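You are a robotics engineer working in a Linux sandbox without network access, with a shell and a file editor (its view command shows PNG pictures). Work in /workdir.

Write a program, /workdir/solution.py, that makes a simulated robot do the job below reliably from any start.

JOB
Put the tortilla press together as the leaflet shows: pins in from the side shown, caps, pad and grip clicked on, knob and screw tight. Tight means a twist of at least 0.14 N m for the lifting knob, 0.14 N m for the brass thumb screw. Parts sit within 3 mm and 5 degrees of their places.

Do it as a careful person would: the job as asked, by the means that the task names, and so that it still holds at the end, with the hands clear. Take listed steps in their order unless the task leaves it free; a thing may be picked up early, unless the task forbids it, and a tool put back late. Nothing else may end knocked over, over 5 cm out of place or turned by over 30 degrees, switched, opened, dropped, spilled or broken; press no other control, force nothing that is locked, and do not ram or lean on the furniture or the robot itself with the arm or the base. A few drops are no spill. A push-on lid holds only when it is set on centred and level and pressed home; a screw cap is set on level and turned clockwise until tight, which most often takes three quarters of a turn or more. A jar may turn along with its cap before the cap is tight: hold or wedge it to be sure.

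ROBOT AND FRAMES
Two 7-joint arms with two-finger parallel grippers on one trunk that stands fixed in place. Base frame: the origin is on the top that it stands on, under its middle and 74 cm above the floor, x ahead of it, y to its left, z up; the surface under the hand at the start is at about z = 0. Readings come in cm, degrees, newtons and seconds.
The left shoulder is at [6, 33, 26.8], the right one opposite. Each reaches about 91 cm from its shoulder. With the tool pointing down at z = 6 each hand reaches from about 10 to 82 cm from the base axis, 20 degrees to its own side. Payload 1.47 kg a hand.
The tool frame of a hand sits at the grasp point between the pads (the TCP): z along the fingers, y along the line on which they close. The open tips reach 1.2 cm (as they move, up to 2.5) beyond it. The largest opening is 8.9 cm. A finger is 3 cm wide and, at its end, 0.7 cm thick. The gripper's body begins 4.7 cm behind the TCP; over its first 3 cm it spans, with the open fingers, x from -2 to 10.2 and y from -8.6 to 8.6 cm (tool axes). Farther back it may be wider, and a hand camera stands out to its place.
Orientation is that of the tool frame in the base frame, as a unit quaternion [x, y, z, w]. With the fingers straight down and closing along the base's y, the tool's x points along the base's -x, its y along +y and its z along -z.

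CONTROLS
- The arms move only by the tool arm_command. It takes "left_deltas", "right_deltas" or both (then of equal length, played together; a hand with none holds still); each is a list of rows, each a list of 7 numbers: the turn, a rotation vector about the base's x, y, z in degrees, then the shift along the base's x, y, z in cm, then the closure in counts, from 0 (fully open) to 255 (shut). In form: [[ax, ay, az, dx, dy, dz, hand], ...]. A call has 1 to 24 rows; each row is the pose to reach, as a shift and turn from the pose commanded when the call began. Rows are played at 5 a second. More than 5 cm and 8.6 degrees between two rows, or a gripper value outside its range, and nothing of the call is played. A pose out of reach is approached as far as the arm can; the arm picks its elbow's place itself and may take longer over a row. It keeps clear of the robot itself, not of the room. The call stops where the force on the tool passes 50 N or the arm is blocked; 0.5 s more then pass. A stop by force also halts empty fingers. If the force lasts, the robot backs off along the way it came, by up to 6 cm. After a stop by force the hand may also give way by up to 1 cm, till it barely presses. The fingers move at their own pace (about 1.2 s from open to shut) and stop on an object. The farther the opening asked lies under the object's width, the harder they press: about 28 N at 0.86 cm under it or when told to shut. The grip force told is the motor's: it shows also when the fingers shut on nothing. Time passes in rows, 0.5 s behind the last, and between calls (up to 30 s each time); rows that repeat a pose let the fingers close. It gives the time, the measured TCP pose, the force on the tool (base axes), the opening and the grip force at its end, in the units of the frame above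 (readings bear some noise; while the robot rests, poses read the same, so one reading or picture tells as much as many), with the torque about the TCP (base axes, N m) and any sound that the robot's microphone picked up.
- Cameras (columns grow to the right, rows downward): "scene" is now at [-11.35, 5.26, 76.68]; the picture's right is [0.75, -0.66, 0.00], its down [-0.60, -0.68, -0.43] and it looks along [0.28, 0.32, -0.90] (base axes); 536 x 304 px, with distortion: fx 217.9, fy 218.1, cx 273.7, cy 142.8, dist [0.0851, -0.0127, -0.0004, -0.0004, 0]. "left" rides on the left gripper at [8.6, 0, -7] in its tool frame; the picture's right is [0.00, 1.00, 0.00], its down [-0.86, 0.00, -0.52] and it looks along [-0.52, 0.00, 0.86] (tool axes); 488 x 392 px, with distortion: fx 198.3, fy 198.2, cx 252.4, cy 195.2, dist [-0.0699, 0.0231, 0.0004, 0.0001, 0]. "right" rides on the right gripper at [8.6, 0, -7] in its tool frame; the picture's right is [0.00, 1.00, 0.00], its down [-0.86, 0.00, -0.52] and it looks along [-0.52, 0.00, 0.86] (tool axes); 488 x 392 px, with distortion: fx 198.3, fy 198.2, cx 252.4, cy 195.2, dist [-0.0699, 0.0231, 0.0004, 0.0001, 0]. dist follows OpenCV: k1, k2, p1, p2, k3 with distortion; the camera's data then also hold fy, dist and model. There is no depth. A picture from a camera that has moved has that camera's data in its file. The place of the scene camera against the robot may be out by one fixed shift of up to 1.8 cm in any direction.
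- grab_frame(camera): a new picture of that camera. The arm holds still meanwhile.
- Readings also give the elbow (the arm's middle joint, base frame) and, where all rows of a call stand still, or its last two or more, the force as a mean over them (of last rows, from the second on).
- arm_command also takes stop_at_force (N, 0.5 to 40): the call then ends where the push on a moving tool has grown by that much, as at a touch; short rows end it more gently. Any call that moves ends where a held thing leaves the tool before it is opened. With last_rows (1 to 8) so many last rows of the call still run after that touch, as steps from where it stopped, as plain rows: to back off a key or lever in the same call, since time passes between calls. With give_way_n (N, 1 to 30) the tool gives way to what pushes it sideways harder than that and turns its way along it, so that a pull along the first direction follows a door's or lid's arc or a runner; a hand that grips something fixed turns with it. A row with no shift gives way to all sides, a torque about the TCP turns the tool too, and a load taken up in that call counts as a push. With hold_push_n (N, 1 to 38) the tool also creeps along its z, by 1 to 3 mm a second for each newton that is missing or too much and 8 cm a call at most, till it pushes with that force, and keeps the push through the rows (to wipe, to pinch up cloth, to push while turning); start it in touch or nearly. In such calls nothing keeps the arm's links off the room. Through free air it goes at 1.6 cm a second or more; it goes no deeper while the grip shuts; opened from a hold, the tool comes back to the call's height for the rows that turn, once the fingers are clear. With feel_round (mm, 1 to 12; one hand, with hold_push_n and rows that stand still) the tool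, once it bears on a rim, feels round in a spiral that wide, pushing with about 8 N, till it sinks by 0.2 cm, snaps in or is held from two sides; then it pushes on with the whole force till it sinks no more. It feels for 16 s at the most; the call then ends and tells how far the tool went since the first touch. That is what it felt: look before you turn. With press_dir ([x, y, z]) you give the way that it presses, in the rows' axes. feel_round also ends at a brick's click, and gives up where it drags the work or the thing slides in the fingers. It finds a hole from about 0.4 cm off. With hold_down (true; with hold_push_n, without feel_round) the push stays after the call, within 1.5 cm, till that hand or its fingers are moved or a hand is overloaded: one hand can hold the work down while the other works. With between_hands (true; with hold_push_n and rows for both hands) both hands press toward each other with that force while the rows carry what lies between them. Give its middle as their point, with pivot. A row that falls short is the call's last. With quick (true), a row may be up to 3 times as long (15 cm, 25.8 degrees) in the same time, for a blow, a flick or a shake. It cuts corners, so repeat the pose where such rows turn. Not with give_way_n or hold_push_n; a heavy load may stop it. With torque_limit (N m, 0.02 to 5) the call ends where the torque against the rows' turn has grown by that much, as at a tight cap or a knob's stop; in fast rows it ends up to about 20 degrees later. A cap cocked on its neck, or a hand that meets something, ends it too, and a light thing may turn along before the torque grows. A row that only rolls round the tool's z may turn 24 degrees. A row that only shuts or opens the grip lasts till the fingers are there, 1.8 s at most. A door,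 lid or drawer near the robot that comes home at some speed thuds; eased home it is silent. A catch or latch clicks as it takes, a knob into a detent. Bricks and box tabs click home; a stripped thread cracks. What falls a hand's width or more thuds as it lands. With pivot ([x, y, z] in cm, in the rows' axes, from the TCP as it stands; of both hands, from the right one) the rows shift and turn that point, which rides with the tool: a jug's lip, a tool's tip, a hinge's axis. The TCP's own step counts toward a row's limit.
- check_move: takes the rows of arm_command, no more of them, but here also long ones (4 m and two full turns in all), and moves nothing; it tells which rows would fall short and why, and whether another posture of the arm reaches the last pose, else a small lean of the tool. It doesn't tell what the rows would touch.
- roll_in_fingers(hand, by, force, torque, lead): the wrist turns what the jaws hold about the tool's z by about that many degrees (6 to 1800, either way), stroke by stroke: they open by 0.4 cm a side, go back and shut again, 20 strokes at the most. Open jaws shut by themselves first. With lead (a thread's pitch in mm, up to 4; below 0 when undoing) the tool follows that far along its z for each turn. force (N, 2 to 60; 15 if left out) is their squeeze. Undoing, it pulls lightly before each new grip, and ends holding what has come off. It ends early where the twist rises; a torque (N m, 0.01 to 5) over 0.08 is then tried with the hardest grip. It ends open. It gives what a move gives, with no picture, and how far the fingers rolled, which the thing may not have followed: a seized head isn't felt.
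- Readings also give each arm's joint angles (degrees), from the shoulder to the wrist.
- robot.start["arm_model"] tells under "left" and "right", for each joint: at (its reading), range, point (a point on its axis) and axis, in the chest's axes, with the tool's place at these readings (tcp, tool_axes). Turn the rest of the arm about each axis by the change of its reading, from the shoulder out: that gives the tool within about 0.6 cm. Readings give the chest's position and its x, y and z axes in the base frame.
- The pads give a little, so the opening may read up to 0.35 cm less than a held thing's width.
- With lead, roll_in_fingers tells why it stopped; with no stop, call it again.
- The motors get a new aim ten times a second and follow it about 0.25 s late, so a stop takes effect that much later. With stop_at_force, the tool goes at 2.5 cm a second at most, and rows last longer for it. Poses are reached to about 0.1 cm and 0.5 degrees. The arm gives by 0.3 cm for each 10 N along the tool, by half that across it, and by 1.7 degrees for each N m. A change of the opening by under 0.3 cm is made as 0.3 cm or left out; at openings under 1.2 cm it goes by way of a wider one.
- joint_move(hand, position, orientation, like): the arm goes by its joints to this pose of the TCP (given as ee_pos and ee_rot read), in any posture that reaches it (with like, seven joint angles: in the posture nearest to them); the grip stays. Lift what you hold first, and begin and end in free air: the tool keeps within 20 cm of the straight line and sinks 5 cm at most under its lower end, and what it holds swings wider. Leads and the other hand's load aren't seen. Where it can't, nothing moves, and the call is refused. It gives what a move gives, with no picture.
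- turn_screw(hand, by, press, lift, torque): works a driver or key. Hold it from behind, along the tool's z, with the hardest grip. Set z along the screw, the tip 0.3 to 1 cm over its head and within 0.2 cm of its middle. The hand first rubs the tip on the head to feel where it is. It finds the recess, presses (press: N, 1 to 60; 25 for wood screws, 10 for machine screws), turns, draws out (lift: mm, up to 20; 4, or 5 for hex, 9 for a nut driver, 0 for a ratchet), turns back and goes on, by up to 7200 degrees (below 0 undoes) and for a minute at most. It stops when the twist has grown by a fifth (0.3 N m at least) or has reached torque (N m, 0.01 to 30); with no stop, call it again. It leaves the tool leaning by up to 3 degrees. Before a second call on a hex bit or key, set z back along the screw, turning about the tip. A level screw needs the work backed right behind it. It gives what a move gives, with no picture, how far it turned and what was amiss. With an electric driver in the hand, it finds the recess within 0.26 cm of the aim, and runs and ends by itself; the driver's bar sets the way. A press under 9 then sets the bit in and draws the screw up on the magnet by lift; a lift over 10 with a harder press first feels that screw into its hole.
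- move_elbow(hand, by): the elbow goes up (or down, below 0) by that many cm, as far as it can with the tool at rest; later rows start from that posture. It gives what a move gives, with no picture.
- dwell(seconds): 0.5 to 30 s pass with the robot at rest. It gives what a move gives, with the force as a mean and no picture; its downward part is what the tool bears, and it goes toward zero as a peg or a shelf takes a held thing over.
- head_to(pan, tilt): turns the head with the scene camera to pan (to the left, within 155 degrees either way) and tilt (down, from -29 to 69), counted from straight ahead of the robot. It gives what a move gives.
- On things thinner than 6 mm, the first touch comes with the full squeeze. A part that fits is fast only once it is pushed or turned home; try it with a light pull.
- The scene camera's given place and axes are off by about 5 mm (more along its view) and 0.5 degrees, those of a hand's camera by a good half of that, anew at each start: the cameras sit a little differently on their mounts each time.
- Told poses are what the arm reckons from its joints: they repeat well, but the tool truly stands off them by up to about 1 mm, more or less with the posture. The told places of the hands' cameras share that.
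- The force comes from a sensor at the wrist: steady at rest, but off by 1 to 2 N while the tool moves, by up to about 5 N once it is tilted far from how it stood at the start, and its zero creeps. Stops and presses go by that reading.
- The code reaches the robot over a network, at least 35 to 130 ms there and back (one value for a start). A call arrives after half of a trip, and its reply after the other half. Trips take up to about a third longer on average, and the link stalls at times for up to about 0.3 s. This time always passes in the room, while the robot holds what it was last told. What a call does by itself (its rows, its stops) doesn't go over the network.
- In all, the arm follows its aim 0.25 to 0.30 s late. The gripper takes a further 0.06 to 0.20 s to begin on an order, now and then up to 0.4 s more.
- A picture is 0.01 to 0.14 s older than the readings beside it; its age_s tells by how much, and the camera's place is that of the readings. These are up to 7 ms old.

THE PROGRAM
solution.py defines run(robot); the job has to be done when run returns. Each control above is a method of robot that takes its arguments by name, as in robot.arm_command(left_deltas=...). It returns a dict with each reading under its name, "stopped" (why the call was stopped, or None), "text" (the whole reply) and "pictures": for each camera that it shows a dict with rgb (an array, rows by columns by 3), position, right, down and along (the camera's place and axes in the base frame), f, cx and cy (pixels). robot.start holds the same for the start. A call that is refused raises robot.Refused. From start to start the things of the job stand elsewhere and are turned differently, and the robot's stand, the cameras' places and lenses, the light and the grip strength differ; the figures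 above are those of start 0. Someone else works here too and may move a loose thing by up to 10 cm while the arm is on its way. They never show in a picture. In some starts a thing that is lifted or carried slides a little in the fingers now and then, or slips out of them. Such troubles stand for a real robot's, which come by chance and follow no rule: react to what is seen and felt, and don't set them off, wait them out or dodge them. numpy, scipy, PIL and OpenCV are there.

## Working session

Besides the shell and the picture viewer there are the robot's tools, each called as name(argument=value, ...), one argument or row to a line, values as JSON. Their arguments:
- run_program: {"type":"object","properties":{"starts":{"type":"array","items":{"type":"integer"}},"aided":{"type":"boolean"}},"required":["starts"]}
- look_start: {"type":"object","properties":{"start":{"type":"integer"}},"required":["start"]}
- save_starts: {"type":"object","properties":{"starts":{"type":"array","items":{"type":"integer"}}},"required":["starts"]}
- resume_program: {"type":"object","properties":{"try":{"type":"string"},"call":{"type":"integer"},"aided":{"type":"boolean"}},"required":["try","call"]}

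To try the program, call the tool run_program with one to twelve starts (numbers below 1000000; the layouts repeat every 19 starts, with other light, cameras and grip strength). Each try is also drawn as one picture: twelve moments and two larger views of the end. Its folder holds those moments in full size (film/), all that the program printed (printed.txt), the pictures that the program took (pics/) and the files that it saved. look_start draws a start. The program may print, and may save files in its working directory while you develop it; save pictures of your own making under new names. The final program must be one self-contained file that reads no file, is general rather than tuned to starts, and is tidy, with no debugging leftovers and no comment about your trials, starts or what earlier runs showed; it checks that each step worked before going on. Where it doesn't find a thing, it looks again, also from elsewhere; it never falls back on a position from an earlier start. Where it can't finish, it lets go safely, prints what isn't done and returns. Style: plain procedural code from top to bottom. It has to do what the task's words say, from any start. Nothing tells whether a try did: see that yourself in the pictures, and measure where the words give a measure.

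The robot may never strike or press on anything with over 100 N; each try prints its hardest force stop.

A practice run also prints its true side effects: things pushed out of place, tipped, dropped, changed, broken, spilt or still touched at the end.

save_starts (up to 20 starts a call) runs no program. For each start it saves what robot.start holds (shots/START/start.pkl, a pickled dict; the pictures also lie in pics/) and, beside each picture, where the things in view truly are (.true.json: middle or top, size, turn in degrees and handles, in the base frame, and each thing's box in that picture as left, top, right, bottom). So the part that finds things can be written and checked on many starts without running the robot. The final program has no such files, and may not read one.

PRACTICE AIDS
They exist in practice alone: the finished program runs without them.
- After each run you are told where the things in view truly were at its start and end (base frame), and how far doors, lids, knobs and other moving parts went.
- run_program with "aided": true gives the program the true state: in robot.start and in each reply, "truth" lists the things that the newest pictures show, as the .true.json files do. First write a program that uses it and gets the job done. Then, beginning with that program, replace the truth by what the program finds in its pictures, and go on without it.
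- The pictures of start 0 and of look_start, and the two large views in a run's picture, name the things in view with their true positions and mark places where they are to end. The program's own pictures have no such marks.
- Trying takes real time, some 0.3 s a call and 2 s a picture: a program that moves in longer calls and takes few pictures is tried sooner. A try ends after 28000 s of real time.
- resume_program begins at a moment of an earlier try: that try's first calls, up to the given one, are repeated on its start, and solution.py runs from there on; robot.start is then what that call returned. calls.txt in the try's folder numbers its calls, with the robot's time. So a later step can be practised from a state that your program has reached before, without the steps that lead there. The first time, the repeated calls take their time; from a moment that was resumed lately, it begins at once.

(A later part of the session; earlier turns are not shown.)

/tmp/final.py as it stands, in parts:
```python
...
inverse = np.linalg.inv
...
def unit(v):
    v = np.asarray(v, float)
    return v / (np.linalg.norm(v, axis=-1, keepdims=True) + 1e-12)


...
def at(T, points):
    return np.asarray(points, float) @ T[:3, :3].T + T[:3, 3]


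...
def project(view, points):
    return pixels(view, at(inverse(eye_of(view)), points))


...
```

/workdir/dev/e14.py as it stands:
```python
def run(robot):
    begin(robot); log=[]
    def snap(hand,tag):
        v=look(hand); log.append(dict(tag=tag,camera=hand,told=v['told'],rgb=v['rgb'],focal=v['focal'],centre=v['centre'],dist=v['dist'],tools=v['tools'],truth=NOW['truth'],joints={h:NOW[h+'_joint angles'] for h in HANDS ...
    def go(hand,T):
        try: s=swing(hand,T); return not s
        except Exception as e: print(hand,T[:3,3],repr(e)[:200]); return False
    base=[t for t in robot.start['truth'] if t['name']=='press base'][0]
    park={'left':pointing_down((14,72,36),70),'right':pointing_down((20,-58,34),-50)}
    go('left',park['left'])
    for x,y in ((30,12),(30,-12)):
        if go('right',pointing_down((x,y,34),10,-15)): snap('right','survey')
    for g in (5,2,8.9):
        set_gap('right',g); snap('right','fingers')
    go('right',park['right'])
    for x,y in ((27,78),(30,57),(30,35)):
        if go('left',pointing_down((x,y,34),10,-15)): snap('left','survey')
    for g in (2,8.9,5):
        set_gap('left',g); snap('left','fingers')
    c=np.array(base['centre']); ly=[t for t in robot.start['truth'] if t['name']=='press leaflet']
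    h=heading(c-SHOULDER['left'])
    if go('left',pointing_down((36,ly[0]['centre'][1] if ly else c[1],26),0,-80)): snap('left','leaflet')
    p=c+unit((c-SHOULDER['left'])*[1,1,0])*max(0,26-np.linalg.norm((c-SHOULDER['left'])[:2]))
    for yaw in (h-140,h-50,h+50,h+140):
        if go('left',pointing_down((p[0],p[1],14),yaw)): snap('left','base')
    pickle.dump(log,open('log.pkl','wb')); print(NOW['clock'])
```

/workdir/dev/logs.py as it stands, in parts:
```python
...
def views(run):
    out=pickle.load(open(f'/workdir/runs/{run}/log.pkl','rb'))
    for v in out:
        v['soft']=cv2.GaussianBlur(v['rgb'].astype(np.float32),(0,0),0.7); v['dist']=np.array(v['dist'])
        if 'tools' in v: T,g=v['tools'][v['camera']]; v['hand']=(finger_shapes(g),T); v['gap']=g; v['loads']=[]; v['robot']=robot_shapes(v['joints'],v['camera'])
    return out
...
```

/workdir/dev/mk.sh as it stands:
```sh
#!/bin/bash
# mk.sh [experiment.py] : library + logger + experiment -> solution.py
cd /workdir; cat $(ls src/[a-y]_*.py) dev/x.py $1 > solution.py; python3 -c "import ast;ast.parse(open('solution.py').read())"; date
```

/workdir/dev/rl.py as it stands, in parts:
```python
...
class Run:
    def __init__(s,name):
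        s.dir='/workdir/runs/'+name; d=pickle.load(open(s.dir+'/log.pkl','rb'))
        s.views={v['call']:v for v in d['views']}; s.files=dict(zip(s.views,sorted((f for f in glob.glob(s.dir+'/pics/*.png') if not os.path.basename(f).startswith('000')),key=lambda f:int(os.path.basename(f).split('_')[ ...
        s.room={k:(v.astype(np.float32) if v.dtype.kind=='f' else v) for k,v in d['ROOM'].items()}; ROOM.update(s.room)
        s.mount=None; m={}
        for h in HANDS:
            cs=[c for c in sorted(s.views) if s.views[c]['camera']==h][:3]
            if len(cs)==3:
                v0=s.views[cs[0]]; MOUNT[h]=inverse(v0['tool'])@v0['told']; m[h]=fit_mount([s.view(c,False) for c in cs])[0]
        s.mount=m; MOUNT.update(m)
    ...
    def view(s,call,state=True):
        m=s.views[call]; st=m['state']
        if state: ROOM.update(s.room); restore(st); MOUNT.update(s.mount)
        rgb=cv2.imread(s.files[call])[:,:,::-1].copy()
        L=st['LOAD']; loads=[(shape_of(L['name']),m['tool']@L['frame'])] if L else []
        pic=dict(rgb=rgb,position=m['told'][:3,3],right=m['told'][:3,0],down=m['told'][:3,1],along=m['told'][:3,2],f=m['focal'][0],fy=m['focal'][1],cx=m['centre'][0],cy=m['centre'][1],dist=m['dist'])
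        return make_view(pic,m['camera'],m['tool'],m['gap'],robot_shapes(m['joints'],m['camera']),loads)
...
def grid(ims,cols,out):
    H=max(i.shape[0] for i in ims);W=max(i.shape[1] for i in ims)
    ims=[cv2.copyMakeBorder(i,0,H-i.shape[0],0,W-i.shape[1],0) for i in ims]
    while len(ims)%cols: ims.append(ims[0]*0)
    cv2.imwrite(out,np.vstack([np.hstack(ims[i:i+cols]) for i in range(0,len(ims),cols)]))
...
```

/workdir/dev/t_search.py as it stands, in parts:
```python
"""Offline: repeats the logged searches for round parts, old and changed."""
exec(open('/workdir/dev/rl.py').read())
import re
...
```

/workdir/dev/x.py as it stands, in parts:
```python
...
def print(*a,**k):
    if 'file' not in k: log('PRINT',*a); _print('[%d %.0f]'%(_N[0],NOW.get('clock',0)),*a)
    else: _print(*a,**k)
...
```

```bash
cd /workdir; cat > dev/t_leaf.py <<'E'
exec(open('/workdir/dev/rl.py').read())
import re
best={}
for r in sorted(os.listdir('/workdir/runs')):
    if r[:3] in ('036','038','041','044'): best[int(r.split('start')[1])%19]=r
ims=[]
for lay in sorted(best):
    R=Run(best[lay]); tr=[t for v in R.views.values() for t in v['state']['NOW'].get('truth') or [] if t['name']=='press leaflet']
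    t=tr[0]
    if lay==0: print(t)
    c=np.array(t['centre']); up=unit([np.sin(np.radians(31)),0,np.cos(np.radians(31))]); right=np.array([0,-1.,0])
    u,w=np.meshgrid(np.linspace(-21,21,420),np.linspace(16,-16,320))
    P=c+u[...,None]*right+w[...,None]*up; cand=[]
    for call,m in R.views.items():
        eye=m['told']; loc=at(inverse(eye),P[::20,::20].reshape(-1,3))
        ok=(loc[:,2]>2)&(abs(loc[:,0])<1.2*loc[:,2])&(loc[:,1]<0.1*loc[:,2])&(loc[:,1]>-0.98*loc[:,2])
        cand.append((np.mean(ok/np.linalg.norm(loc,axis=1)**0.5),call))
    v=R.view(max(cand)[1]); uv=project(v,P.reshape(-1,3)).reshape(320,420,2)
    im=cv2.remap(v['rgb'][:,:,::-1],uv.astype(np.float32),None,cv2.INTER_CUBIC).copy()
    cv2.putText(im,str(lay),(4,22),0,0.8,(0,0,255),2); ims.append(im)
grid(ims,4,'/workdir/v/leaf.png')
E
python3 dev/t_leaf.py
```

```text
{'name': 'press leaflet', 'centre': [62.8, 40.2, 13.3], 'size': [42.0, 19.3, 26.5], 'yaw': -90.0, 'tilt': 0, 'foot_top_z': [0.0, 26.5]}
```

View /workdir/v/leaf.png

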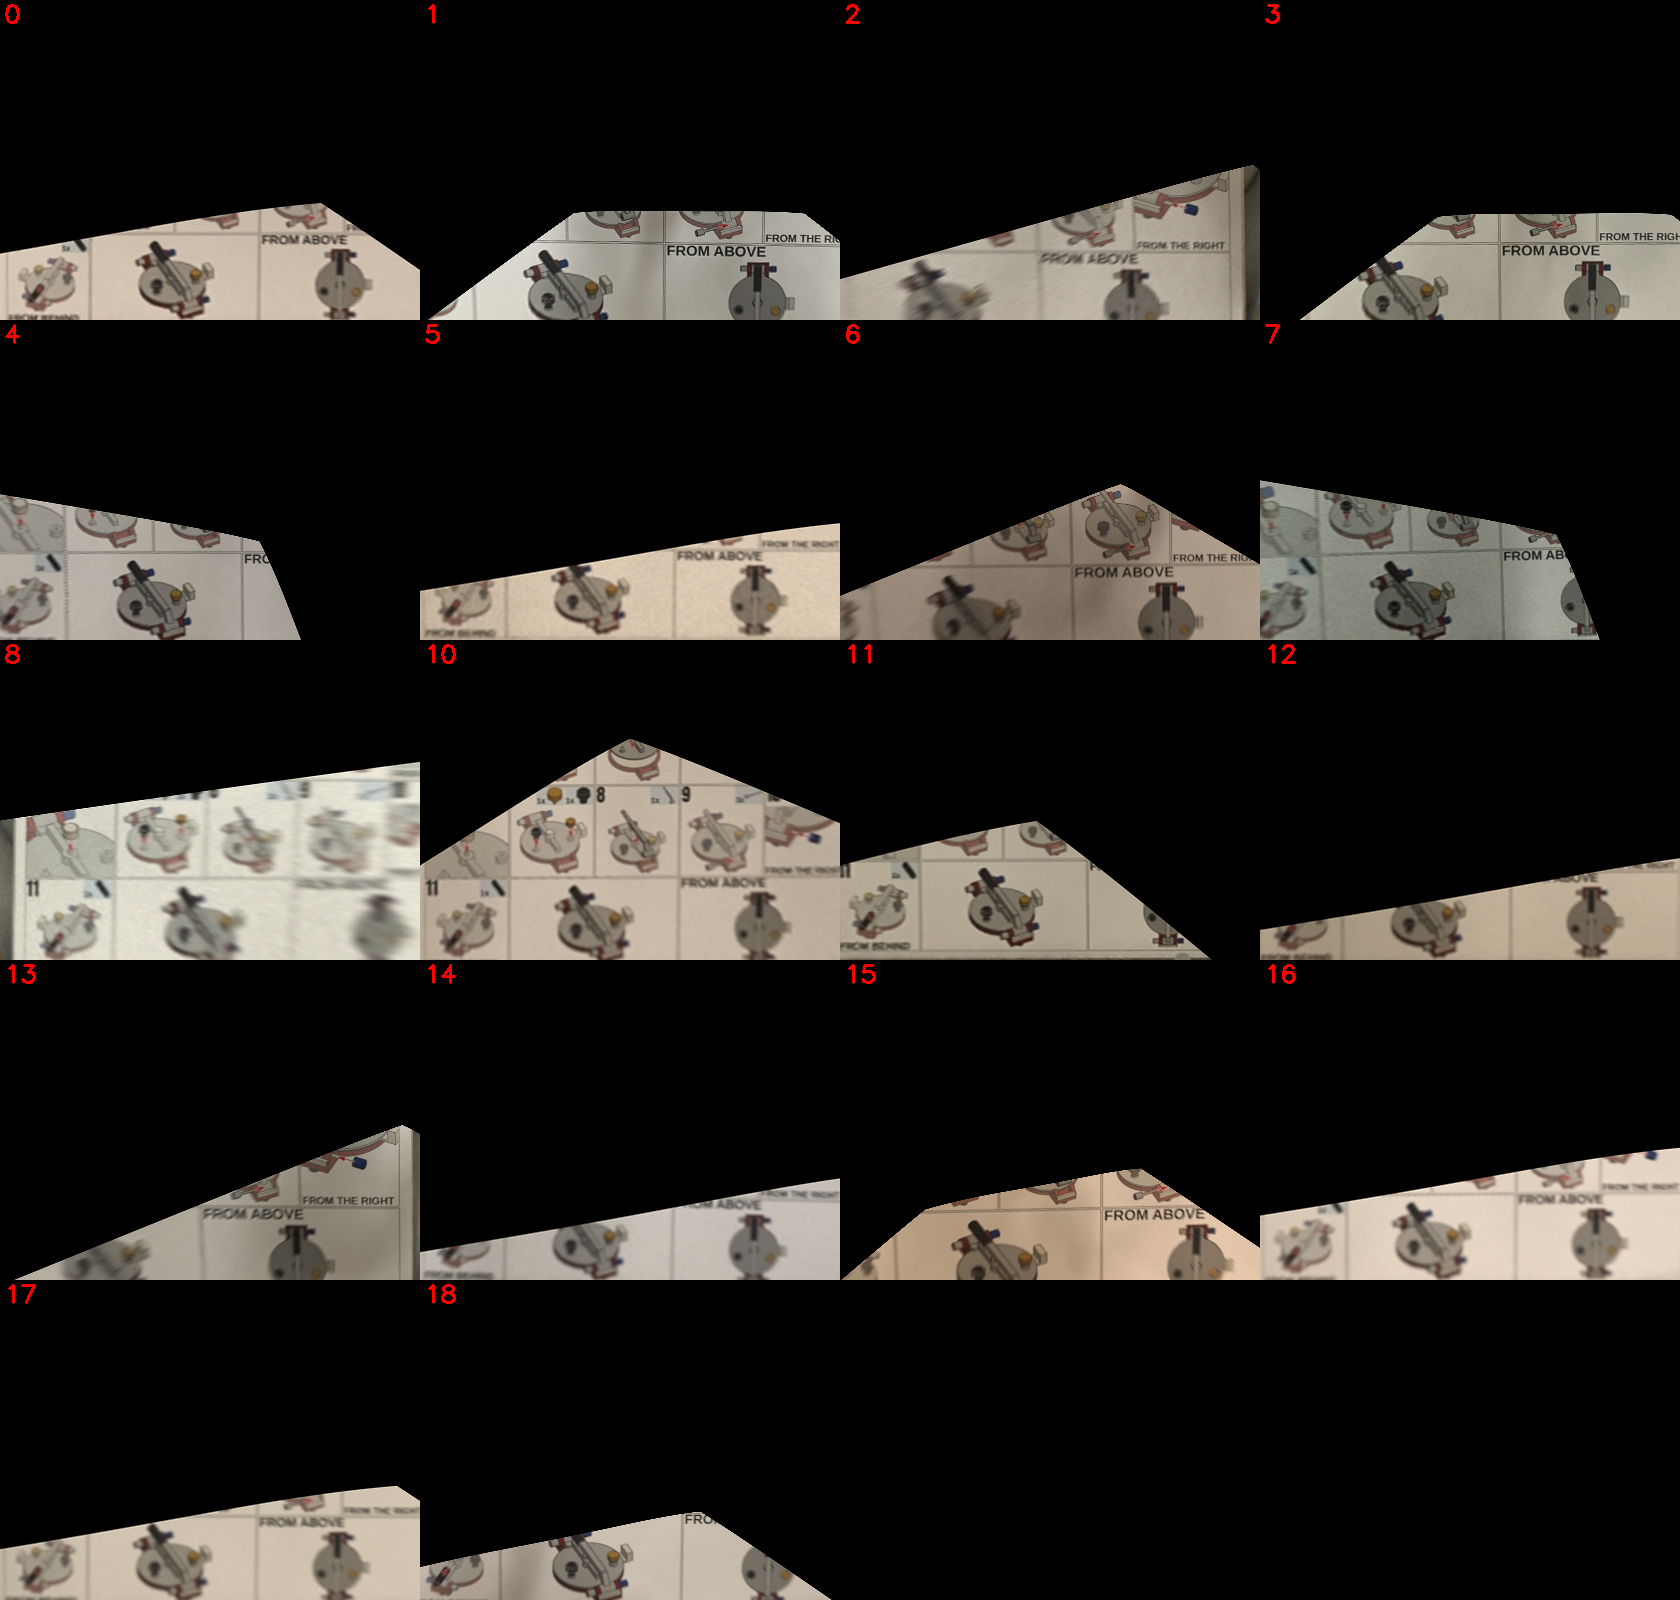

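```bash
cd /workdir; grep -oh "heard: [a-z ,]*" runs/04[14]_*/log.txt | sort | uniq -c; grep -h " roll_ " runs/044_start7[0-2]*/log.txt | cut -c1-330 | head -6; dev/mk.sh; rm -rf old/src_045; cp -r src old/src_045
```

```text
     96 heard: snap
 226  411.7   . roll_ l [35.51, 31.82, 7.48] F [0.  0.4 0.1] gap 4.12  ['fingers rolled: 1100.0', 'strokes: 7'] t=478.7
 227  478.7   . roll_ l [35.52, 31.87, 7.22] F [0.4 0.4 0.3] gap 4.12  ['fingers rolled: 900.0', 'strokes: 6'] t=543.1
 228  543.1   . roll_ l [35.66, 31.88, 7.15] F [0.2 0.6 0.3] gap 4.12 the twist at the wrist rose to the torque asked for ['fingers rolled: 107.0', 'strokes: 3'] t=568.0
 272  636.8   . roll_ l [37.49, 22.15, 7.36] F [0.2 0.7 0.5] gap 3.64  ['fingers rolled: 1060.0', 'strokes: 7'] t=701.3
 273  701.3   . roll_ l [37.41, 22.19, 7.06] F [0.2 0.3 0.8] gap 3.72  ['fingers rolled: 900.0', 'strokes: 6'] t=764.0
 274  764.0   . roll_ l [37.36, 22.16, 7.01] F [0.  0.6 0.6] gap 3.72 the twist at the wrist rose to the torque asked for ['fingers rolled: 125.0', 'strokes: 3'] t=789.3
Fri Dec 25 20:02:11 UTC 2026
```

run_program(
  starts=[64,65,66,67,72,73,80,81,88,90,93,94],
  aided=true,
)

```text
start 64: the program ran to its end; ended at 1098 s after 453 calls; force stops 0; side effects: none; picture: runs/045_start64/film.png
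truly, at the start (base frame, cm): press base middle [35.6, 35.3, 2.4], turned 87.0 degrees; press liner middle [30.6, 64.1, 1.3], turned -176.0 degrees; top plate middle [11.0, 57.2, 1.6], turned -92.0 degrees; press lever middle [32.7, 21.5, 3.3], turned -90.0 degrees; hinge pin middle [22.6, 12.2, 2.1], turned -180.0 degrees; hinge pin middle [27.6, 12.2, 2.1], turned -180.0 degrees; pin cap middle [22.6, 5.1, 1.6], turned 180.0 degrees; pin cap middle [27.6, 5.1, 1.6], turned 180.0 degrees; lever pad middle [54.0, 7.8, 0.7], turned 16.0 degrees; lifting knob middle [7.6, 12.0, 1.5], turned 177.0 degrees; brass thumb screw middle [17.0, 22.4, 1.3], turned -125.0 degrees; lever grip middle [39.7, 14.9, 1.9], turned -90.0 degrees; press leaflet middle [61.4, 40.8, 13.3], turned -88.0 degrees; sausage slice middle [42.0, -2.7, 1.5], turned -82.0 degrees; sausage slice middle [35.5, -2.7, 1.5], turned -90.0 degrees; parts board middle [34.0, 14.0, 2.6], turned -90.0 degrees
truly, at the end (base frame, cm): press base middle [37.2, 38.4, 2.4], turned 83.0 degrees; press liner middle [37.5, 39.9, 3.4], turned 83.0 degrees; top plate middle [35.9, 38.6, 4.0], turned 82.0 degrees; press lever middle [37.7, 38.3, 4.9], turned 83.0 degrees; hinge pin middle [46.7, 36.8, 3.5], turned -7.0 degrees; hinge pin middle [27.7, 39.2, 3.5], turned -6.0 degrees; pin cap middle [47.3, 41.0, 3.6], turned -7.0 degrees; lever pad middle [37.3, 38.4, 5.4], turned 57.0 degrees; lifting knob middle [38.8, 33.2, 5.2], turned 115.0 degrees; brass thumb screw middle [40.2, 43.1, 4.8], turned -21.0 degrees; lever grip middle [30.4, 39.2, 6.8], turned 83.0 degrees; skewer leaflet middle [63.4, -27.0, 13.3], turned -90.0 degrees; skewer stand middle [37.5, -27.0, 1.5], turned -90.0 degrees; narrow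 tasting plate middle [39.0, -46.2, 0.4], turned -90.0 degrees; steel pick middle [22.3, -31.0, 5.8], turned -90.0 degrees; steel pick middle [22.3, -23.0, 5.8], turned -90.0 degrees
[453 1098] The press is put together.
[453 1098] cpu 111

start 65: the program ran to its end; ended at 1101 s after 469 calls; force stops 0; side effects: none; picture: runs/045_start65/film.png
truly, at the start (base frame, cm): press base middle [22.6, 17.1, 2.4], turned -108.0 degrees; press liner middle [44.6, 38.5, 1.2], turned -92.0 degrees; top plate middle [23.6, 40.9, 1.6], turned -66.0 degrees; press lever middle [32.7, 1.5, 3.3], turned -90.0 degrees; hinge pin middle [22.6, -7.8, 2.1], turned -180.0 degrees; hinge pin middle [27.6, -7.8, 2.1], turned -180.0 degrees; pin cap middle [22.6, -14.9, 1.6], turned 180.0 degrees; pin cap middle [27.6, -14.9, 1.6], turned 180.0 degrees; lever pad middle [41.2, 10.2, 0.7], turned -128.0 degrees; lifting knob middle [11.1, -0.4, 1.5], turned -50.0 degrees; brass thumb screw middle [17.3, -19.0, 1.3], turned 159.0 degrees; lever grip middle [39.7, -5.2, 1.9], turned -90.0 degrees; parts board middle [34.0, -6.0, 2.6], turned -90.0 degrees; press leaflet middle [63.2, 20.2, 13.3], turned -90.0 degrees; sausage slice middle [42.0, -22.7, 1.5], turned -82.0 degrees; sausage slice middle [35.5, -22.7, 1.5], turned -90.0 degrees
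truly, at the end (base frame, cm): press base middle [31.8, 21.5, 2.4], turned -104.0 degrees; press liner middle [31.4, 20.1, 3.4], turned -104.0 degrees; top plate middle [33.2, 21.2, 4.0], turned -104.0 degrees; press lever middle [31.4, 21.6, 4.9], turned -104.0 degrees; hinge pin middle [22.5, 24.2, 3.5], turned 167.0 degrees; hinge pin middle [41.2, 19.6, 3.5], turned 166.0 degrees; pin cap middle [21.5, 20.1, 3.5], turned 167.0 degrees; pin cap middle [40.2, 15.5, 3.5], turned 166.0 degrees; lever pad middle [31.8, 21.6, 5.4], turned -128.0 degrees; lifting knob middle [30.8, 27.0, 5.2], turned -113.0 degrees; brass thumb screw middle [28.4, 17.2, 4.8], turned -166.0 degrees; lever grip middle [38.4, 19.9, 6.8], turned -104.0 degrees; skewer leaflet middle [63.4, -47.0, 13.3], turned -90.0 degrees; cheese cube middle [42.0, -28.7, 1.7], turned -82.0 degrees; cheese cube middle [35.5, -28.7, 1.7], turned -90.0 degrees; sausage slice middle [42.0, -22.7, 1.5], turned -82.0 degrees
[469 1101] The press is put together.
[469 1101] cpu 98

start 66: the program ran to its end; ended at 1256 s after 550 calls; force stops 0; side effects: none; picture: runs/045_start66/film.png
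truly, at the start (base frame, cm): press base middle [33.0, 10.8, 2.4], turned -94.0 degrees; press liner middle [41.4, 30.1, 1.2], turned -88.0 degrees; top plate middle [21.9, 32.3, 1.6], turned 8.0 degrees; press lever middle [32.7, -8.5, 3.3], turned -90.0 degrees; hinge pin middle [22.6, -17.8, 2.1], turned -180.0 degrees; hinge pin middle [27.6, -17.8, 2.1], turned -180.0 degrees; pin cap middle [22.6, -24.9, 1.6], turned 180.0 degrees; pin cap middle [27.6, -24.9, 1.6], turned 180.0 degrees; lever pad middle [40.1, -25.9, 1.5], turned -162.0 degrees; lifting knob middle [7.7, 6.2, 1.5], turned -138.0 degrees; brass thumb screw middle [37.5, -3.0, 1.3], turned 48.0 degrees; lever grip middle [39.7, -15.1, 1.9], turned -90.0 degrees; press leaflet middle [63.4, 7.5, 13.3], turned -90.0 degrees; parts board middle [34.0, -16.0, 2.6], turned -90.0 degrees; rubber pad middle [22.2, 30.9, 0.1], turned -82.0 degrees; sausage slice middle [35.5, -32.7, 1.5], turned -90.0 degrees
truly, at the end (base frame, cm): press base middle [33.0, 10.7, 2.4], turned -94.0 degrees; press liner middle [32.8, 9.3, 3.4], turned -94.0 degrees; top plate middle [34.5, 10.6, 4.0], turned -94.0 degrees; press lever middle [32.6, 10.6, 4.9], turned -95.0 degrees; hinge pin middle [23.4, 11.8, 3.5], turned 176.0 degrees; hinge pin middle [42.6, 10.4, 3.5], turned 176.0 degrees; pin cap middle [23.1, 7.6, 3.5], turned 176.0 degrees; pin cap middle [42.3, 6.2, 3.5], turned 176.0 degrees; lever pad middle [33.0, 10.7, 5.4], turned -180.0 degrees; lifting knob middle [31.1, 15.8, 5.2], turned -93.0 degrees; brass thumb screw middle [30.5, 5.8, 4.8], turned 58.0 degrees; lever grip middle [39.8, 10.0, 6.8], turned -95.0 degrees; cheese cube middle [42.0, -38.7, 1.7], turned -82.0 degrees; sausage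 slice middle [42.0, -32.7, 1.5], turned -82.0 degrees; cheese cube middle [35.5, -38.7, 1.7], turned -90.0 degrees; sausage slice middle [35.5, -32.7, 1.5], turned -90.0 degrees
[134 249] back cap: the back cap has not clicked
[378 939] front cap: the front cap has not clicked
[395 970] front cap: the front cap is not on its seat
[550 1256] The press is put together.
[550 1256] cpu 103

start 67: the program ran to its end; ended at 1206 s after 538 calls; force stops 0; side effects: none; picture: runs/045_start67/film.png
truly, at the start (base frame, cm): press base middle [26.1, 24.6, 2.4], turned -92.0 degrees; press liner middle [43.0, 49.0, 1.2], turned -89.0 degrees; top plate middle [19.9, 48.9, 1.6], turned -162.0 degrees; press lever middle [32.7, 11.5, 3.3], turned -90.0 degrees; hinge pin middle [22.6, 2.2, 2.1], turned -180.0 degrees; hinge pin middle [27.6, 2.2, 2.1], turned -180.0 degrees; pin cap middle [22.6, -4.9, 1.6], turned 180.0 degrees; pin cap middle [27.6, -4.9, 1.6], turned 180.0 degrees; lever pad middle [17.9, 5.3, 0.7], turned -3.0 degrees; lifting knob middle [43.6, 24.9, 1.5], turned -126.0 degrees; brass thumb screw middle [51.4, -3.1, 1.3], turned 124.0 degrees; lever grip middle [39.7, 4.9, 1.9], turned -90.0 degrees; parts board middle [34.0, 4.0, 2.6], turned -90.0 degrees; rubber pad middle [25.7, 54.1, 0.1], turned -63.0 degrees; press leaflet middle [62.4, 26.5, 13.3], turned -90.0 degrees; sausage slice middle [42.0, -12.7, 1.5], turned -82.0 degrees
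truly, at the end (base frame, cm): press base middle [33.3, 36.3, 2.4], turned -78.0 degrees; press liner middle [33.6, 34.7, 3.4], turned -77.0 degrees; top plate middle [34.7, 36.6, 4.0], turned -79.0 degrees; press lever middle [32.9, 36.1, 4.9], turned -78.0 degrees; hinge pin middle [23.8, 34.7, 3.5], turned -168.0 degrees; pin cap middle [24.7, 30.6, 3.5], turned -168.0 degrees; lever pad middle [33.2, 36.3, 5.4], turned 21.0 degrees; lifting knob middle [30.1, 40.7, 5.2], turned -60.0 degrees; brass thumb screw middle [32.1, 30.9, 4.8], turned 151.0 degrees; lever grip middle [40.1, 37.5, 6.8], turned -78.0 degrees; skewer leaflet middle [63.4, -37.0, 13.3], turned -90.0 degrees; skewer stand middle [37.5, -37.0, 1.5], turned -90.0 degrees; cheese cube middle [42.0, -18.7, 1.7], turned -82.0 degrees; steel pick middle [22.3, -33.0, 5.8], turned -90.0 degrees; steel pick middle [22.3, -37.0, 5.8], turned -90.0 degrees; steel pick middle [22.3, -41.0, 5.8], turned -90.0 degrees
[213 368] pad: the pad does not go in
[238 402] pad: the pad does not go in
[443 1032] front cap: the front cap has not clicked
[538 1206] The press is put together.
[538 1206] cpu 121

start 72: the program ran to its end; ended at 1076 s after 438 calls; force stops 0; side effects: none; picture: runs/045_start72/film.png
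truly, at the start (base frame, cm): press base middle [29.9, 38.1, 2.4], turned -90.0 degrees; press liner middle [42.5, 63.9, 1.2], turned 92.0 degrees; top plate middle [12.9, 56.8, 1.6], turned -88.0 degrees; press lever middle [26.7, 21.3, 3.3], turned -90.0 degrees; hinge pin middle [16.6, 11.9, 2.1], turned 180.0 degrees; hinge pin middle [21.6, 11.9, 2.1], turned 180.0 degrees; pin cap middle [16.6, 4.9, 1.6], turned 180.0 degrees; pin cap middle [21.6, 4.9, 1.6], turned 180.0 degrees; lever pad middle [47.6, 19.4, 0.7], turned 162.0 degrees; lifting knob middle [48.8, 12.7, 1.5], turned -91.0 degrees; brass thumb screw middle [50.6, 1.1, 1.3], turned -56.0 degrees; lever grip middle [33.7, 14.6, 1.9], turned -90.0 degrees; press leaflet middle [62.3, 41.8, 13.3], turned -89.0 degrees; sausage slice middle [42.0, -2.7, 1.5], turned -82.0 degrees; sausage slice middle [35.5, -2.7, 1.5], turned -90.0 degrees; sausage slice middle [29.0, -2.7, 1.5], turned -98.0 degrees
truly, at the end (base frame, cm): press base middle [33.6, 42.1, 2.4], turned -97.0 degrees; press liner middle [33.5, 40.7, 3.4], turned -97.0 degrees; top plate middle [35.0, 41.9, 4.0], turned -98.0 degrees; press lever middle [33.1, 42.2, 4.9], turned -97.0 degrees; hinge pin middle [24.1, 43.7, 3.5], turned 173.0 degrees; pin cap middle [23.5, 39.5, 3.6], turned 173.0 degrees; lever pad middle [33.5, 42.1, 5.4], turned -169.0 degrees; lifting knob middle [32.0, 47.3, 5.2], turned -7.0 degrees; brass thumb screw middle [30.6, 37.4, 4.8], turned 81.0 degrees; lever grip middle [40.3, 41.3, 6.8], turned -97.0 degrees; skewer leaflet middle [63.4, -27.0, 13.3], turned -90.0 degrees; skewer stand middle [37.5, -27.0, 1.5], turned -90.0 degrees; narrow tasting plate middle [39.0, -46.2, 0.4], turned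 -90.0 degrees; steel pick middle [22.3, -27.0, 5.8], turned -90.0 degrees; steel pick middle [22.3, -23.0, 5.8], turned -90.0 degrees; rubber pad middle [20.8, 58.4, 0.1], turned -73.0 degrees
[26 70] liner: the base is not where it was
[438 1076] The press is put together.
[438 1076] cpu 99

start 73: the program ran to its end; ended at 1046 s after 450 calls; force stops 0; side effects: none; picture: runs/045_start73/film.png
truly, at the start (base frame, cm): press base middle [30.6, 27.9, 2.4], turned -79.0 degrees; press liner middle [31.3, 50.7, 1.3], turned 178.0 degrees; top plate middle [9.0, 49.6, 1.6], turned -101.0 degrees; press lever middle [32.3, 12.4, 3.3], turned -89.0 degrees; hinge pin middle [22.3, 2.9, 2.1], turned -179.0 degrees; hinge pin middle [27.3, 3.0, 2.1], turned -179.0 degrees; pin cap middle [22.5, -4.2, 1.6], turned -179.0 degrees; pin cap middle [27.5, -4.1, 1.6], turned -179.0 degrees; lever pad middle [38.5, -2.3, 1.5], turned 97.0 degrees; lifting knob middle [11.4, 16.2, 1.5], turned 60.0 degrees; brass thumb screw middle [43.5, -4.8, 2.1], turned -160.0 degrees; lever grip middle [39.4, 5.9, 1.9], turned -89.0 degrees; press leaflet middle [60.9, 30.8, 13.3], turned -89.0 degrees; parts board middle [33.7, 4.9, 2.6], turned -89.0 degrees; sausage slice middle [42.0, -12.7, 1.5], turned -82.0 degrees; sausage slice middle [35.5, -12.7, 1.5], turned -90.0 degrees
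truly, at the end (base frame, cm): press base middle [33.1, 27.0, 2.4], turned -95.0 degrees; press liner middle [33.0, 25.5, 3.4], turned -95.0 degrees; top plate middle [34.4, 26.9, 4.0], turned -95.0 degrees; press lever middle [32.6, 27.0, 4.9], turned -95.0 degrees; hinge pin middle [23.5, 28.2, 3.5], turned 175.0 degrees; pin cap middle [23.2, 23.9, 3.5], turned 175.0 degrees; pin cap middle [42.3, 22.3, 3.6], turned 175.0 degrees; lever pad middle [33.0, 27.0, 5.4], turned 106.0 degrees; lifting knob middle [31.3, 32.2, 5.2], turned 152.0 degrees; brass thumb screw middle [30.3, 22.2, 4.8], turned 118.0 degrees; lever grip middle [39.9, 26.3, 6.8], turned -95.0 degrees; skewer leaflet middle [63.4, -37.0, 13.3], turned -90.0 degrees; skewer stand middle [37.5, -37.0, 1.5], turned -90.0 degrees; cheese cube middle [42.0, -18.7, 1.7], turned -82.0 degrees; steel pick middle [22.3, -33.0, 5.8], turned -90.0 degrees; steel pick middle [22.3, -37.0, 5.8], turned -90.0 degrees
[450 1046] The press is put together.
[450 1046] cpu 101

start 80: the program ran to its end; ended at 1273 s after 562 calls; force stops 0; side effects: none; picture: runs/045_start80/film.png
truly, at the start (base frame, cm): press base middle [37.0, 27.6, 2.4], turned 74.0 degrees; press liner middle [45.0, 50.4, 1.2], turned 90.0 degrees; top plate middle [23.3, 52.1, 1.6], turned 134.0 degrees; press lever middle [31.7, 11.8, 3.3], turned -92.0 degrees; hinge pin middle [21.2, 2.9, 2.1], turned 178.0 degrees; hinge pin middle [26.2, 2.7, 2.1], turned 178.0 degrees; pin cap middle [21.0, -4.2, 1.6], turned 178.0 degrees; pin cap middle [26.0, -4.4, 1.6], turned 178.0 degrees; lever pad middle [36.4, -4.2, 1.5], turned -50.0 degrees; lifting knob middle [12.1, 0.8, 1.5], turned -13.0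 degrees; brass thumb screw middle [51.4, -8.2, 1.3], turned -174.0 degrees; lever grip middle [38.4, 4.9, 1.9], turned -92.0 degrees; rubber pad middle [25.1, 48.8, 0.1], turned -87.0 degrees; press leaflet middle [63.2, 26.2, 13.3], turned -90.0 degrees; sausage slice middle [42.0, -12.7, 1.5], turned -82.0 degrees; parts board middle [32.7, 4.3, 2.6], turned -92.0 degrees
truly, at the end (base frame, cm): press base middle [38.6, 27.6, 2.4], turned 80.0 degrees; press liner middle [39.0, 29.0, 3.4], turned 81.0 degrees; top plate middle [37.2, 27.7, 4.0], turned 80.0 degrees; press lever middle [39.1, 27.5, 4.9], turned 81.0 degrees; hinge pin middle [48.1, 25.5, 3.5], turned 169.0 degrees; hinge pin middle [29.1, 28.7, 3.5], turned -9.0 degrees; pin cap middle [48.8, 29.7, 3.6], turned 169.0 degrees; lever pad middle [38.7, 27.5, 5.4], turned -111.0 degrees; lifting knob middle [40.0, 22.2, 5.2], turned 8.0 degrees; brass thumb screw middle [41.7, 32.0, 4.8], turned -144.0 degrees; lever grip middle [31.9, 28.6, 6.8], turned 81.0 degrees; skewer leaflet middle [63.4, -37.0, 13.3], turned -90.0 degrees; skewer stand middle [37.5, -37.0, 1.5], turned -90.0 degrees; cheese cube middle [42.0, -18.7, 1.7], turned -82.0 degrees; steel pick middle [22.3, -37.0, 5.8], turned -90.0 degrees; steel pick middle [22.3, -33.0, 5.8], turned -90.0 degrees
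[50 108] liner: the liner is not where it was
[392 970] front pin: the front pin does not go in
[413 1003] front pin: the front pin stops short of its seat
[562 1273] The press is put together.
[562 1273] cpu 124

start 81: the program ran to its end; ended at 995 s after 428 calls; force stops 0; side effects: none; picture: runs/045_start81/film.png
truly, at the start (base frame, cm): press base middle [35.5, 47.5, 2.4], turned 180.0 degrees; press liner middle [43.0, 73.4, 1.2], turned -90.0 degrees; top plate middle [10.6, 63.7, 1.6], turned -65.0 degrees; press lever middle [34.6, 30.4, 3.3], turned -87.0 degrees; hinge pin middle [24.9, 20.6, 2.1], turned -177.0 degrees; hinge pin middle [29.9, 20.8, 2.1], turned -177.0 degrees; pin cap middle [25.4, 13.5, 1.6], turned -177.0 degrees; pin cap middle [30.4, 13.8, 1.6], turned -177.0 degrees; lever pad middle [22.7, 44.9, 0.7], turned 9.0 degrees; lifting knob middle [35.8, 18.8, 2.3], turned 94.0 degrees; brass thumb screw middle [52.0, 16.9, 1.3], turned -136.0 degrees; lever grip middle [41.9, 24.2, 1.9], turned -87.0 degrees; press leaflet middle [62.5, 52.4, 13.3], turned -90.0 degrees; cheese cube middle [42.0, 1.3, 1.7], turned -82.0 degrees; sausage slice middle [42.0, 7.3, 1.5], turned -82.0 degrees; cheese cube middle [35.5, 1.3, 1.7], turned -90.0 degrees
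truly, at the end (base frame, cm): press base middle [35.5, 47.5, 2.4], turned 180.0 degrees; press liner middle [34.1, 47.6, 3.4], turned 180.0 degrees; top plate middle [35.5, 46.0, 4.0], turned -180.0 degrees; press lever middle [35.5, 47.9, 4.9], turned -180.0 degrees; hinge pin middle [36.0, 57.1, 3.5], turned 90.0 degrees; hinge pin middle [35.9, 37.9, 3.5], turned 90.0 degrees; pin cap middle [31.7, 57.1, 3.6], turned 90.0 degrees; lever pad middle [35.5, 47.5, 5.4], turned -161.0 degrees; lifting knob middle [40.5, 49.7, 5.2], turned -178.0 degrees; brass thumb screw middle [30.5, 49.7, 4.8], turned -103.0 degrees; lever grip middle [35.5, 40.6, 6.8], turned -180.0 degrees; narrow tasting plate middle [39.0, -36.2, 0.4], turned -90.0 degrees; skewer leaflet middle [63.4, -17.0, 13.3], turned -90.0 degrees; skewer stand middle [37.5, -17.0, 1.5], turned -90.0 degrees; steel pick middle [22.3, -21.0, 5.8], turned -90.0 degrees; ranch pot middle [21.5, -34.0, 2.0], turned -90.0 degrees
[428 995] The press is put together.
[428 995] cpu 83

start 88: the program ran to its end; ended at 1066 s after 460 calls; force stops 0; side effects: none; picture: runs/045_start88/film.png
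truly, at the start (base frame, cm): press base middle [17.2, 59.1, 2.4], turned 169.0 degrees; press liner middle [40.9, 76.2, 1.2], turned -84.0 degrees; top plate middle [18.7, 86.7, 1.6], turned 110.0 degrees; press lever middle [32.7, 41.5, 3.3], turned -90.0 degrees; hinge pin middle [22.6, 32.2, 2.1], turned -180.0 degrees; hinge pin middle [27.6, 32.2, 2.1], turned -180.0 degrees; pin cap middle [22.6, 25.1, 1.6], turned 180.0 degrees; pin cap middle [27.6, 25.1, 1.6], turned 180.0 degrees; lever pad middle [11.9, 42.6, 0.7], turned -22.0 degrees; lifting knob middle [39.5, 53.5, 1.5], turned 118.0 degrees; brass thumb screw middle [21.9, 18.7, 1.3], turned 163.0 degrees; lever grip middle [39.7, 34.8, 1.9], turned -90.0 degrees; cheese cube middle [42.0, 11.3, 1.7], turned -82.0 degrees; sausage slice middle [42.0, 17.3, 1.5], turned -82.0 degrees; cheese cube middle [35.5, 11.3, 1.7], turned -90.0 degrees; sausage slice middle [35.5, 17.3, 1.5], turned -90.0 degrees
truly, at the end (base frame, cm): press base middle [18.0, 62.7, 2.4], turned 169.0 degrees; press liner middle [16.6, 62.9, 3.4], turned 169.0 degrees; top plate middle [17.8, 61.3, 4.0], turned 168.0 degrees; press lever middle [18.1, 63.1, 4.9], turned 168.0 degrees; hinge pin middle [20.4, 72.0, 3.5], turned -102.0 degrees; hinge pin middle [16.6, 53.2, 3.5], turned -102.0 degrees; pin cap middle [16.2, 72.9, 3.6], turned -102.0 degrees; lever pad middle [18.1, 62.7, 5.4], turned -22.0 degrees; lifting knob middle [23.4, 63.9, 5.2], turned 174.0 degrees; brass thumb screw middle [13.6, 65.9, 4.8], turned 45.0 degrees; lever grip middle [16.6, 56.0, 6.8], turned 168.0 degrees; rubber pad middle [23.7, 81.3, 0.1], turned -87.0 degrees; narrow tasting plate middle [39.0, -26.2, 0.4], turned -90.0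 degrees; skewer leaflet middle [63.4, -7.0, 13.3], turned -90.0 degrees; ranch pot middle [21.5, -24.0, 2.0], turned -90.0 degrees
[80 152] plate: the plate has turned in the fingers
[460 1066] The press is put together.
[460 1066] cpu 97

start 90: the program ran to its end; ended at 1005 s after 427 calls; force stops 0; side effects: none; picture: runs/045_start90/film.png
truly, at the start (base frame, cm): press base middle [20.2, 59.0, 2.4], turned -74.0 degrees; press liner middle [42.7, 83.2, 1.2], turned -99.0 degrees; top plate middle [15.3, 83.5, 1.6], turned 125.0 degrees; press lever middle [33.7, 41.9, 3.3], turned -86.0 degrees; hinge pin middle [24.2, 31.9, 2.1], turned -176.0 degrees; hinge pin middle [29.2, 32.2, 2.1], turned -176.0 degrees; pin cap middle [24.8, 24.9, 1.6], turned -176.0 degrees; pin cap middle [29.8, 25.2, 1.6], turned -176.0 degrees; lever pad middle [9.1, 18.3, 0.7], turned -137.0 degrees; lifting knob middle [40.4, 66.7, 1.5], turned 74.0 degrees; brass thumb screw middle [16.7, 29.5, 1.3], turned 176.0 degrees; lever grip middle [41.1, 35.7, 1.9], turned -86.0 degrees; cheese cube middle [42.0, 11.3, 1.7], turned -82.0 degrees; cheese cube middle [35.5, 11.3, 1.7], turned -90.0 degrees; skewer leaflet middle [63.4, -7.0, 13.3], turned -90.0 degrees; sausage slice middle [42.0, 17.3, 1.5], turned -82.0 degrees
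truly, at the end (base frame, cm): press base middle [20.1, 59.0, 2.4], turned -74.0 degrees; top plate middle [21.5, 59.4, 4.0], turned -74.0 degrees; press lever middle [19.7, 58.9, 4.9], turned -74.0 degrees; hinge pin middle [10.7, 56.8, 3.5], turned -165.0 degrees; pin cap middle [11.9, 52.7, 3.5], turned -165.0 degrees; lever pad middle [20.1, 59.0, 5.4], turned 3.0 degrees; lifting knob middle [16.6, 63.2, 5.2], turned 81.0 degrees; brass thumb screw middle [19.3, 53.5, 4.8], turned -117.0 degrees; lever grip middle [26.7, 61.0, 6.8], turned -74.0 degrees; rubber pad middle [19.8, 78.9, 0.1], turned -104.0 degrees; narrow tasting plate middle [39.0, -26.2, 0.4], turned -90.0 degrees; skewer leaflet middle [63.4, -7.0, 13.3], turned -90.0 degrees; ranch pot middle [21.5, -24.0, 2.0], turned -90.0 degrees
[427 1005] The press is put together.
[427 1005] cpu 83

start 93: the program ran to its end; ended at 1110 s after 480 calls; force stops 0; side effects: none; picture: runs/045_start93/film.png
truly, at the start (base frame, cm): press base middle [24.0, 48.0, 2.4], turned -104.0 degrees; press liner middle [42.7, 70.6, 1.2], turned -97.0 degrees; top plate middle [21.4, 73.4, 1.6], turned 12.0 degrees; press lever middle [34.7, 31.9, 3.3], turned -94.0 degrees; hinge pin middle [24.0, 23.3, 2.1], turned 176.0 degrees; hinge pin middle [29.0, 23.0, 2.1], turned 176.0 degrees; pin cap middle [23.6, 16.2, 1.6], turned 176.0 degrees; pin cap middle [28.6, 15.9, 1.6], turned 176.0 degrees; lever pad middle [14.8, 29.5, 0.7], turned -68.0 degrees; lifting knob middle [7.2, 17.1, 1.5], turned 71.0 degrees; brass thumb screw middle [50.5, 20.7, 0.9], turned 67.0 degrees; lever grip middle [41.2, 24.8, 1.9], turned -94.0 degrees; sausage slice middle [42.0, 7.3, 1.5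], turned -82.0 degrees; cheese cube middle [42.0, 1.3, 1.7], turned -82.0 degrees; sausage slice middle [35.5, 7.3, 1.5], turned -90.0 degrees; cheese cube middle [35.5, 1.3, 1.7], turned -90.0 degrees
truly, at the end (base frame, cm): press base middle [32.1, 48.8, 2.4], turned -102.0 degrees; press liner middle [31.8, 47.3, 3.4], turned -102.0 degrees; top plate middle [33.6, 48.6, 4.0], turned -103.0 degrees; press lever middle [31.7, 48.9, 4.9], turned -102.0 degrees; hinge pin middle [22.8, 51.3, 3.5], turned 168.0 degrees; hinge pin middle [41.6, 47.3, 3.5], turned 168.0 degrees; pin cap middle [21.9, 47.1, 3.6], turned 168.0 degrees; lever pad middle [32.1, 48.9, 5.4], turned -19.0 degrees; lifting knob middle [31.1, 54.2, 5.2], turned -153.0 degrees; brass thumb screw middle [28.9, 44.5, 4.8], turned -158.0 degrees; lever grip middle [38.8, 47.3, 6.8], turned -102.0 degrees; narrow tasting plate middle [39.0, -36.2, 0.4], turned -90.0 degrees; skewer leaflet middle [63.4, -17.0, 13.3], turned -90.0 degrees; rubber pad middle [22.4, 68.4, 0.1], turned -93.0 degrees; skewer stand middle [37.5, -17.0, 1.5], turned -90.0 degrees; steel pick middle [22.3, -21.0, 5.8], turned -90.0 degrees
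[480 1110] The press is put together.
[480 1110] cpu 96

start 94: the program ran to its end; ended at 1198 s after 512 calls; force stops 0; side effects: none; picture: runs/045_start94/film.png
truly, at the start (base frame, cm): press base middle [33.9, 28.7, 2.4], turned -78.0 degrees; press liner middle [40.9, 53.4, 1.2], turned -90.0 degrees; top plate middle [20.0, 51.2, 1.6], turned -88.0 degrees; press lever middle [35.0, 11.0, 3.3], turned -88.0 degrees; hinge pin middle [25.2, 1.2, 2.1], turned -178.0 degrees; hinge pin middle [30.2, 1.4, 2.1], turned -178.0 degrees; pin cap middle [25.6, -5.8, 1.6], turned -178.0 degrees; pin cap middle [30.6, -5.6, 1.6], turned -178.0 degrees; lever pad middle [4.5, 6.5, 0.7], turned 77.0 degrees; lifting knob middle [44.7, -3.9, 2.3], turned 128.0 degrees; brass thumb screw middle [17.8, 9.9, 1.3], turned -14.0 degrees; lever grip middle [42.2, 4.6, 1.9], turned -88.0 degrees; sausage slice middle [42.0, -12.7, 1.5], turned -82.0 degrees; press leaflet middle [63.4, 27.5, 13.3], turned -90.0 degrees; parts board middle [36.6, 3.5, 2.6], turned -88.0 degrees; sausage slice middle [35.5, -12.7, 1.5], turned -90.0 degrees
truly, at the end (base frame, cm): press base middle [35.5, 29.6, 2.4], turned -79.0 degrees; press liner middle [35.8, 28.1, 3.4], turned -79.0 degrees; top plate middle [36.8, 29.9, 4.0], turned -80.0 degrees; press lever middle [35.0, 29.4, 4.9], turned -79.0 degrees; hinge pin middle [25.9, 28.2, 3.5], turned -169.0 degrees; hinge pin middle [44.8, 31.8, 3.5], turned -168.0 degrees; pin cap middle [26.7, 24.0, 3.6], turned -168.0 degrees; pin cap middle [45.6, 27.7, 3.6], turned -168.0 degrees; lever pad middle [35.4, 29.6, 5.4], turned -45.0 degrees; lifting knob middle [32.3, 34.1, 5.2], turned 139.0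 degrees; brass thumb screw middle [34.1, 24.3, 4.8], turned 65.0 degrees; lever grip middle [42.2, 30.8, 6.8], turned -79.0 degrees; skewer leaflet middle [63.4, -37.0, 13.3], turned -90.0 degrees; skewer stand middle [37.5, -37.0, 1.5], turned -90.0 degrees; cheese cube middle [42.0, -18.7, 1.7], turned -82.0 degrees; steel pick middle [22.3, -37.0, 5.8], turned -90.0 degrees
[158 286] back cap: the back cap has not clicked
[512 1198] The press is put together.
[512 1198] cpu 98
```

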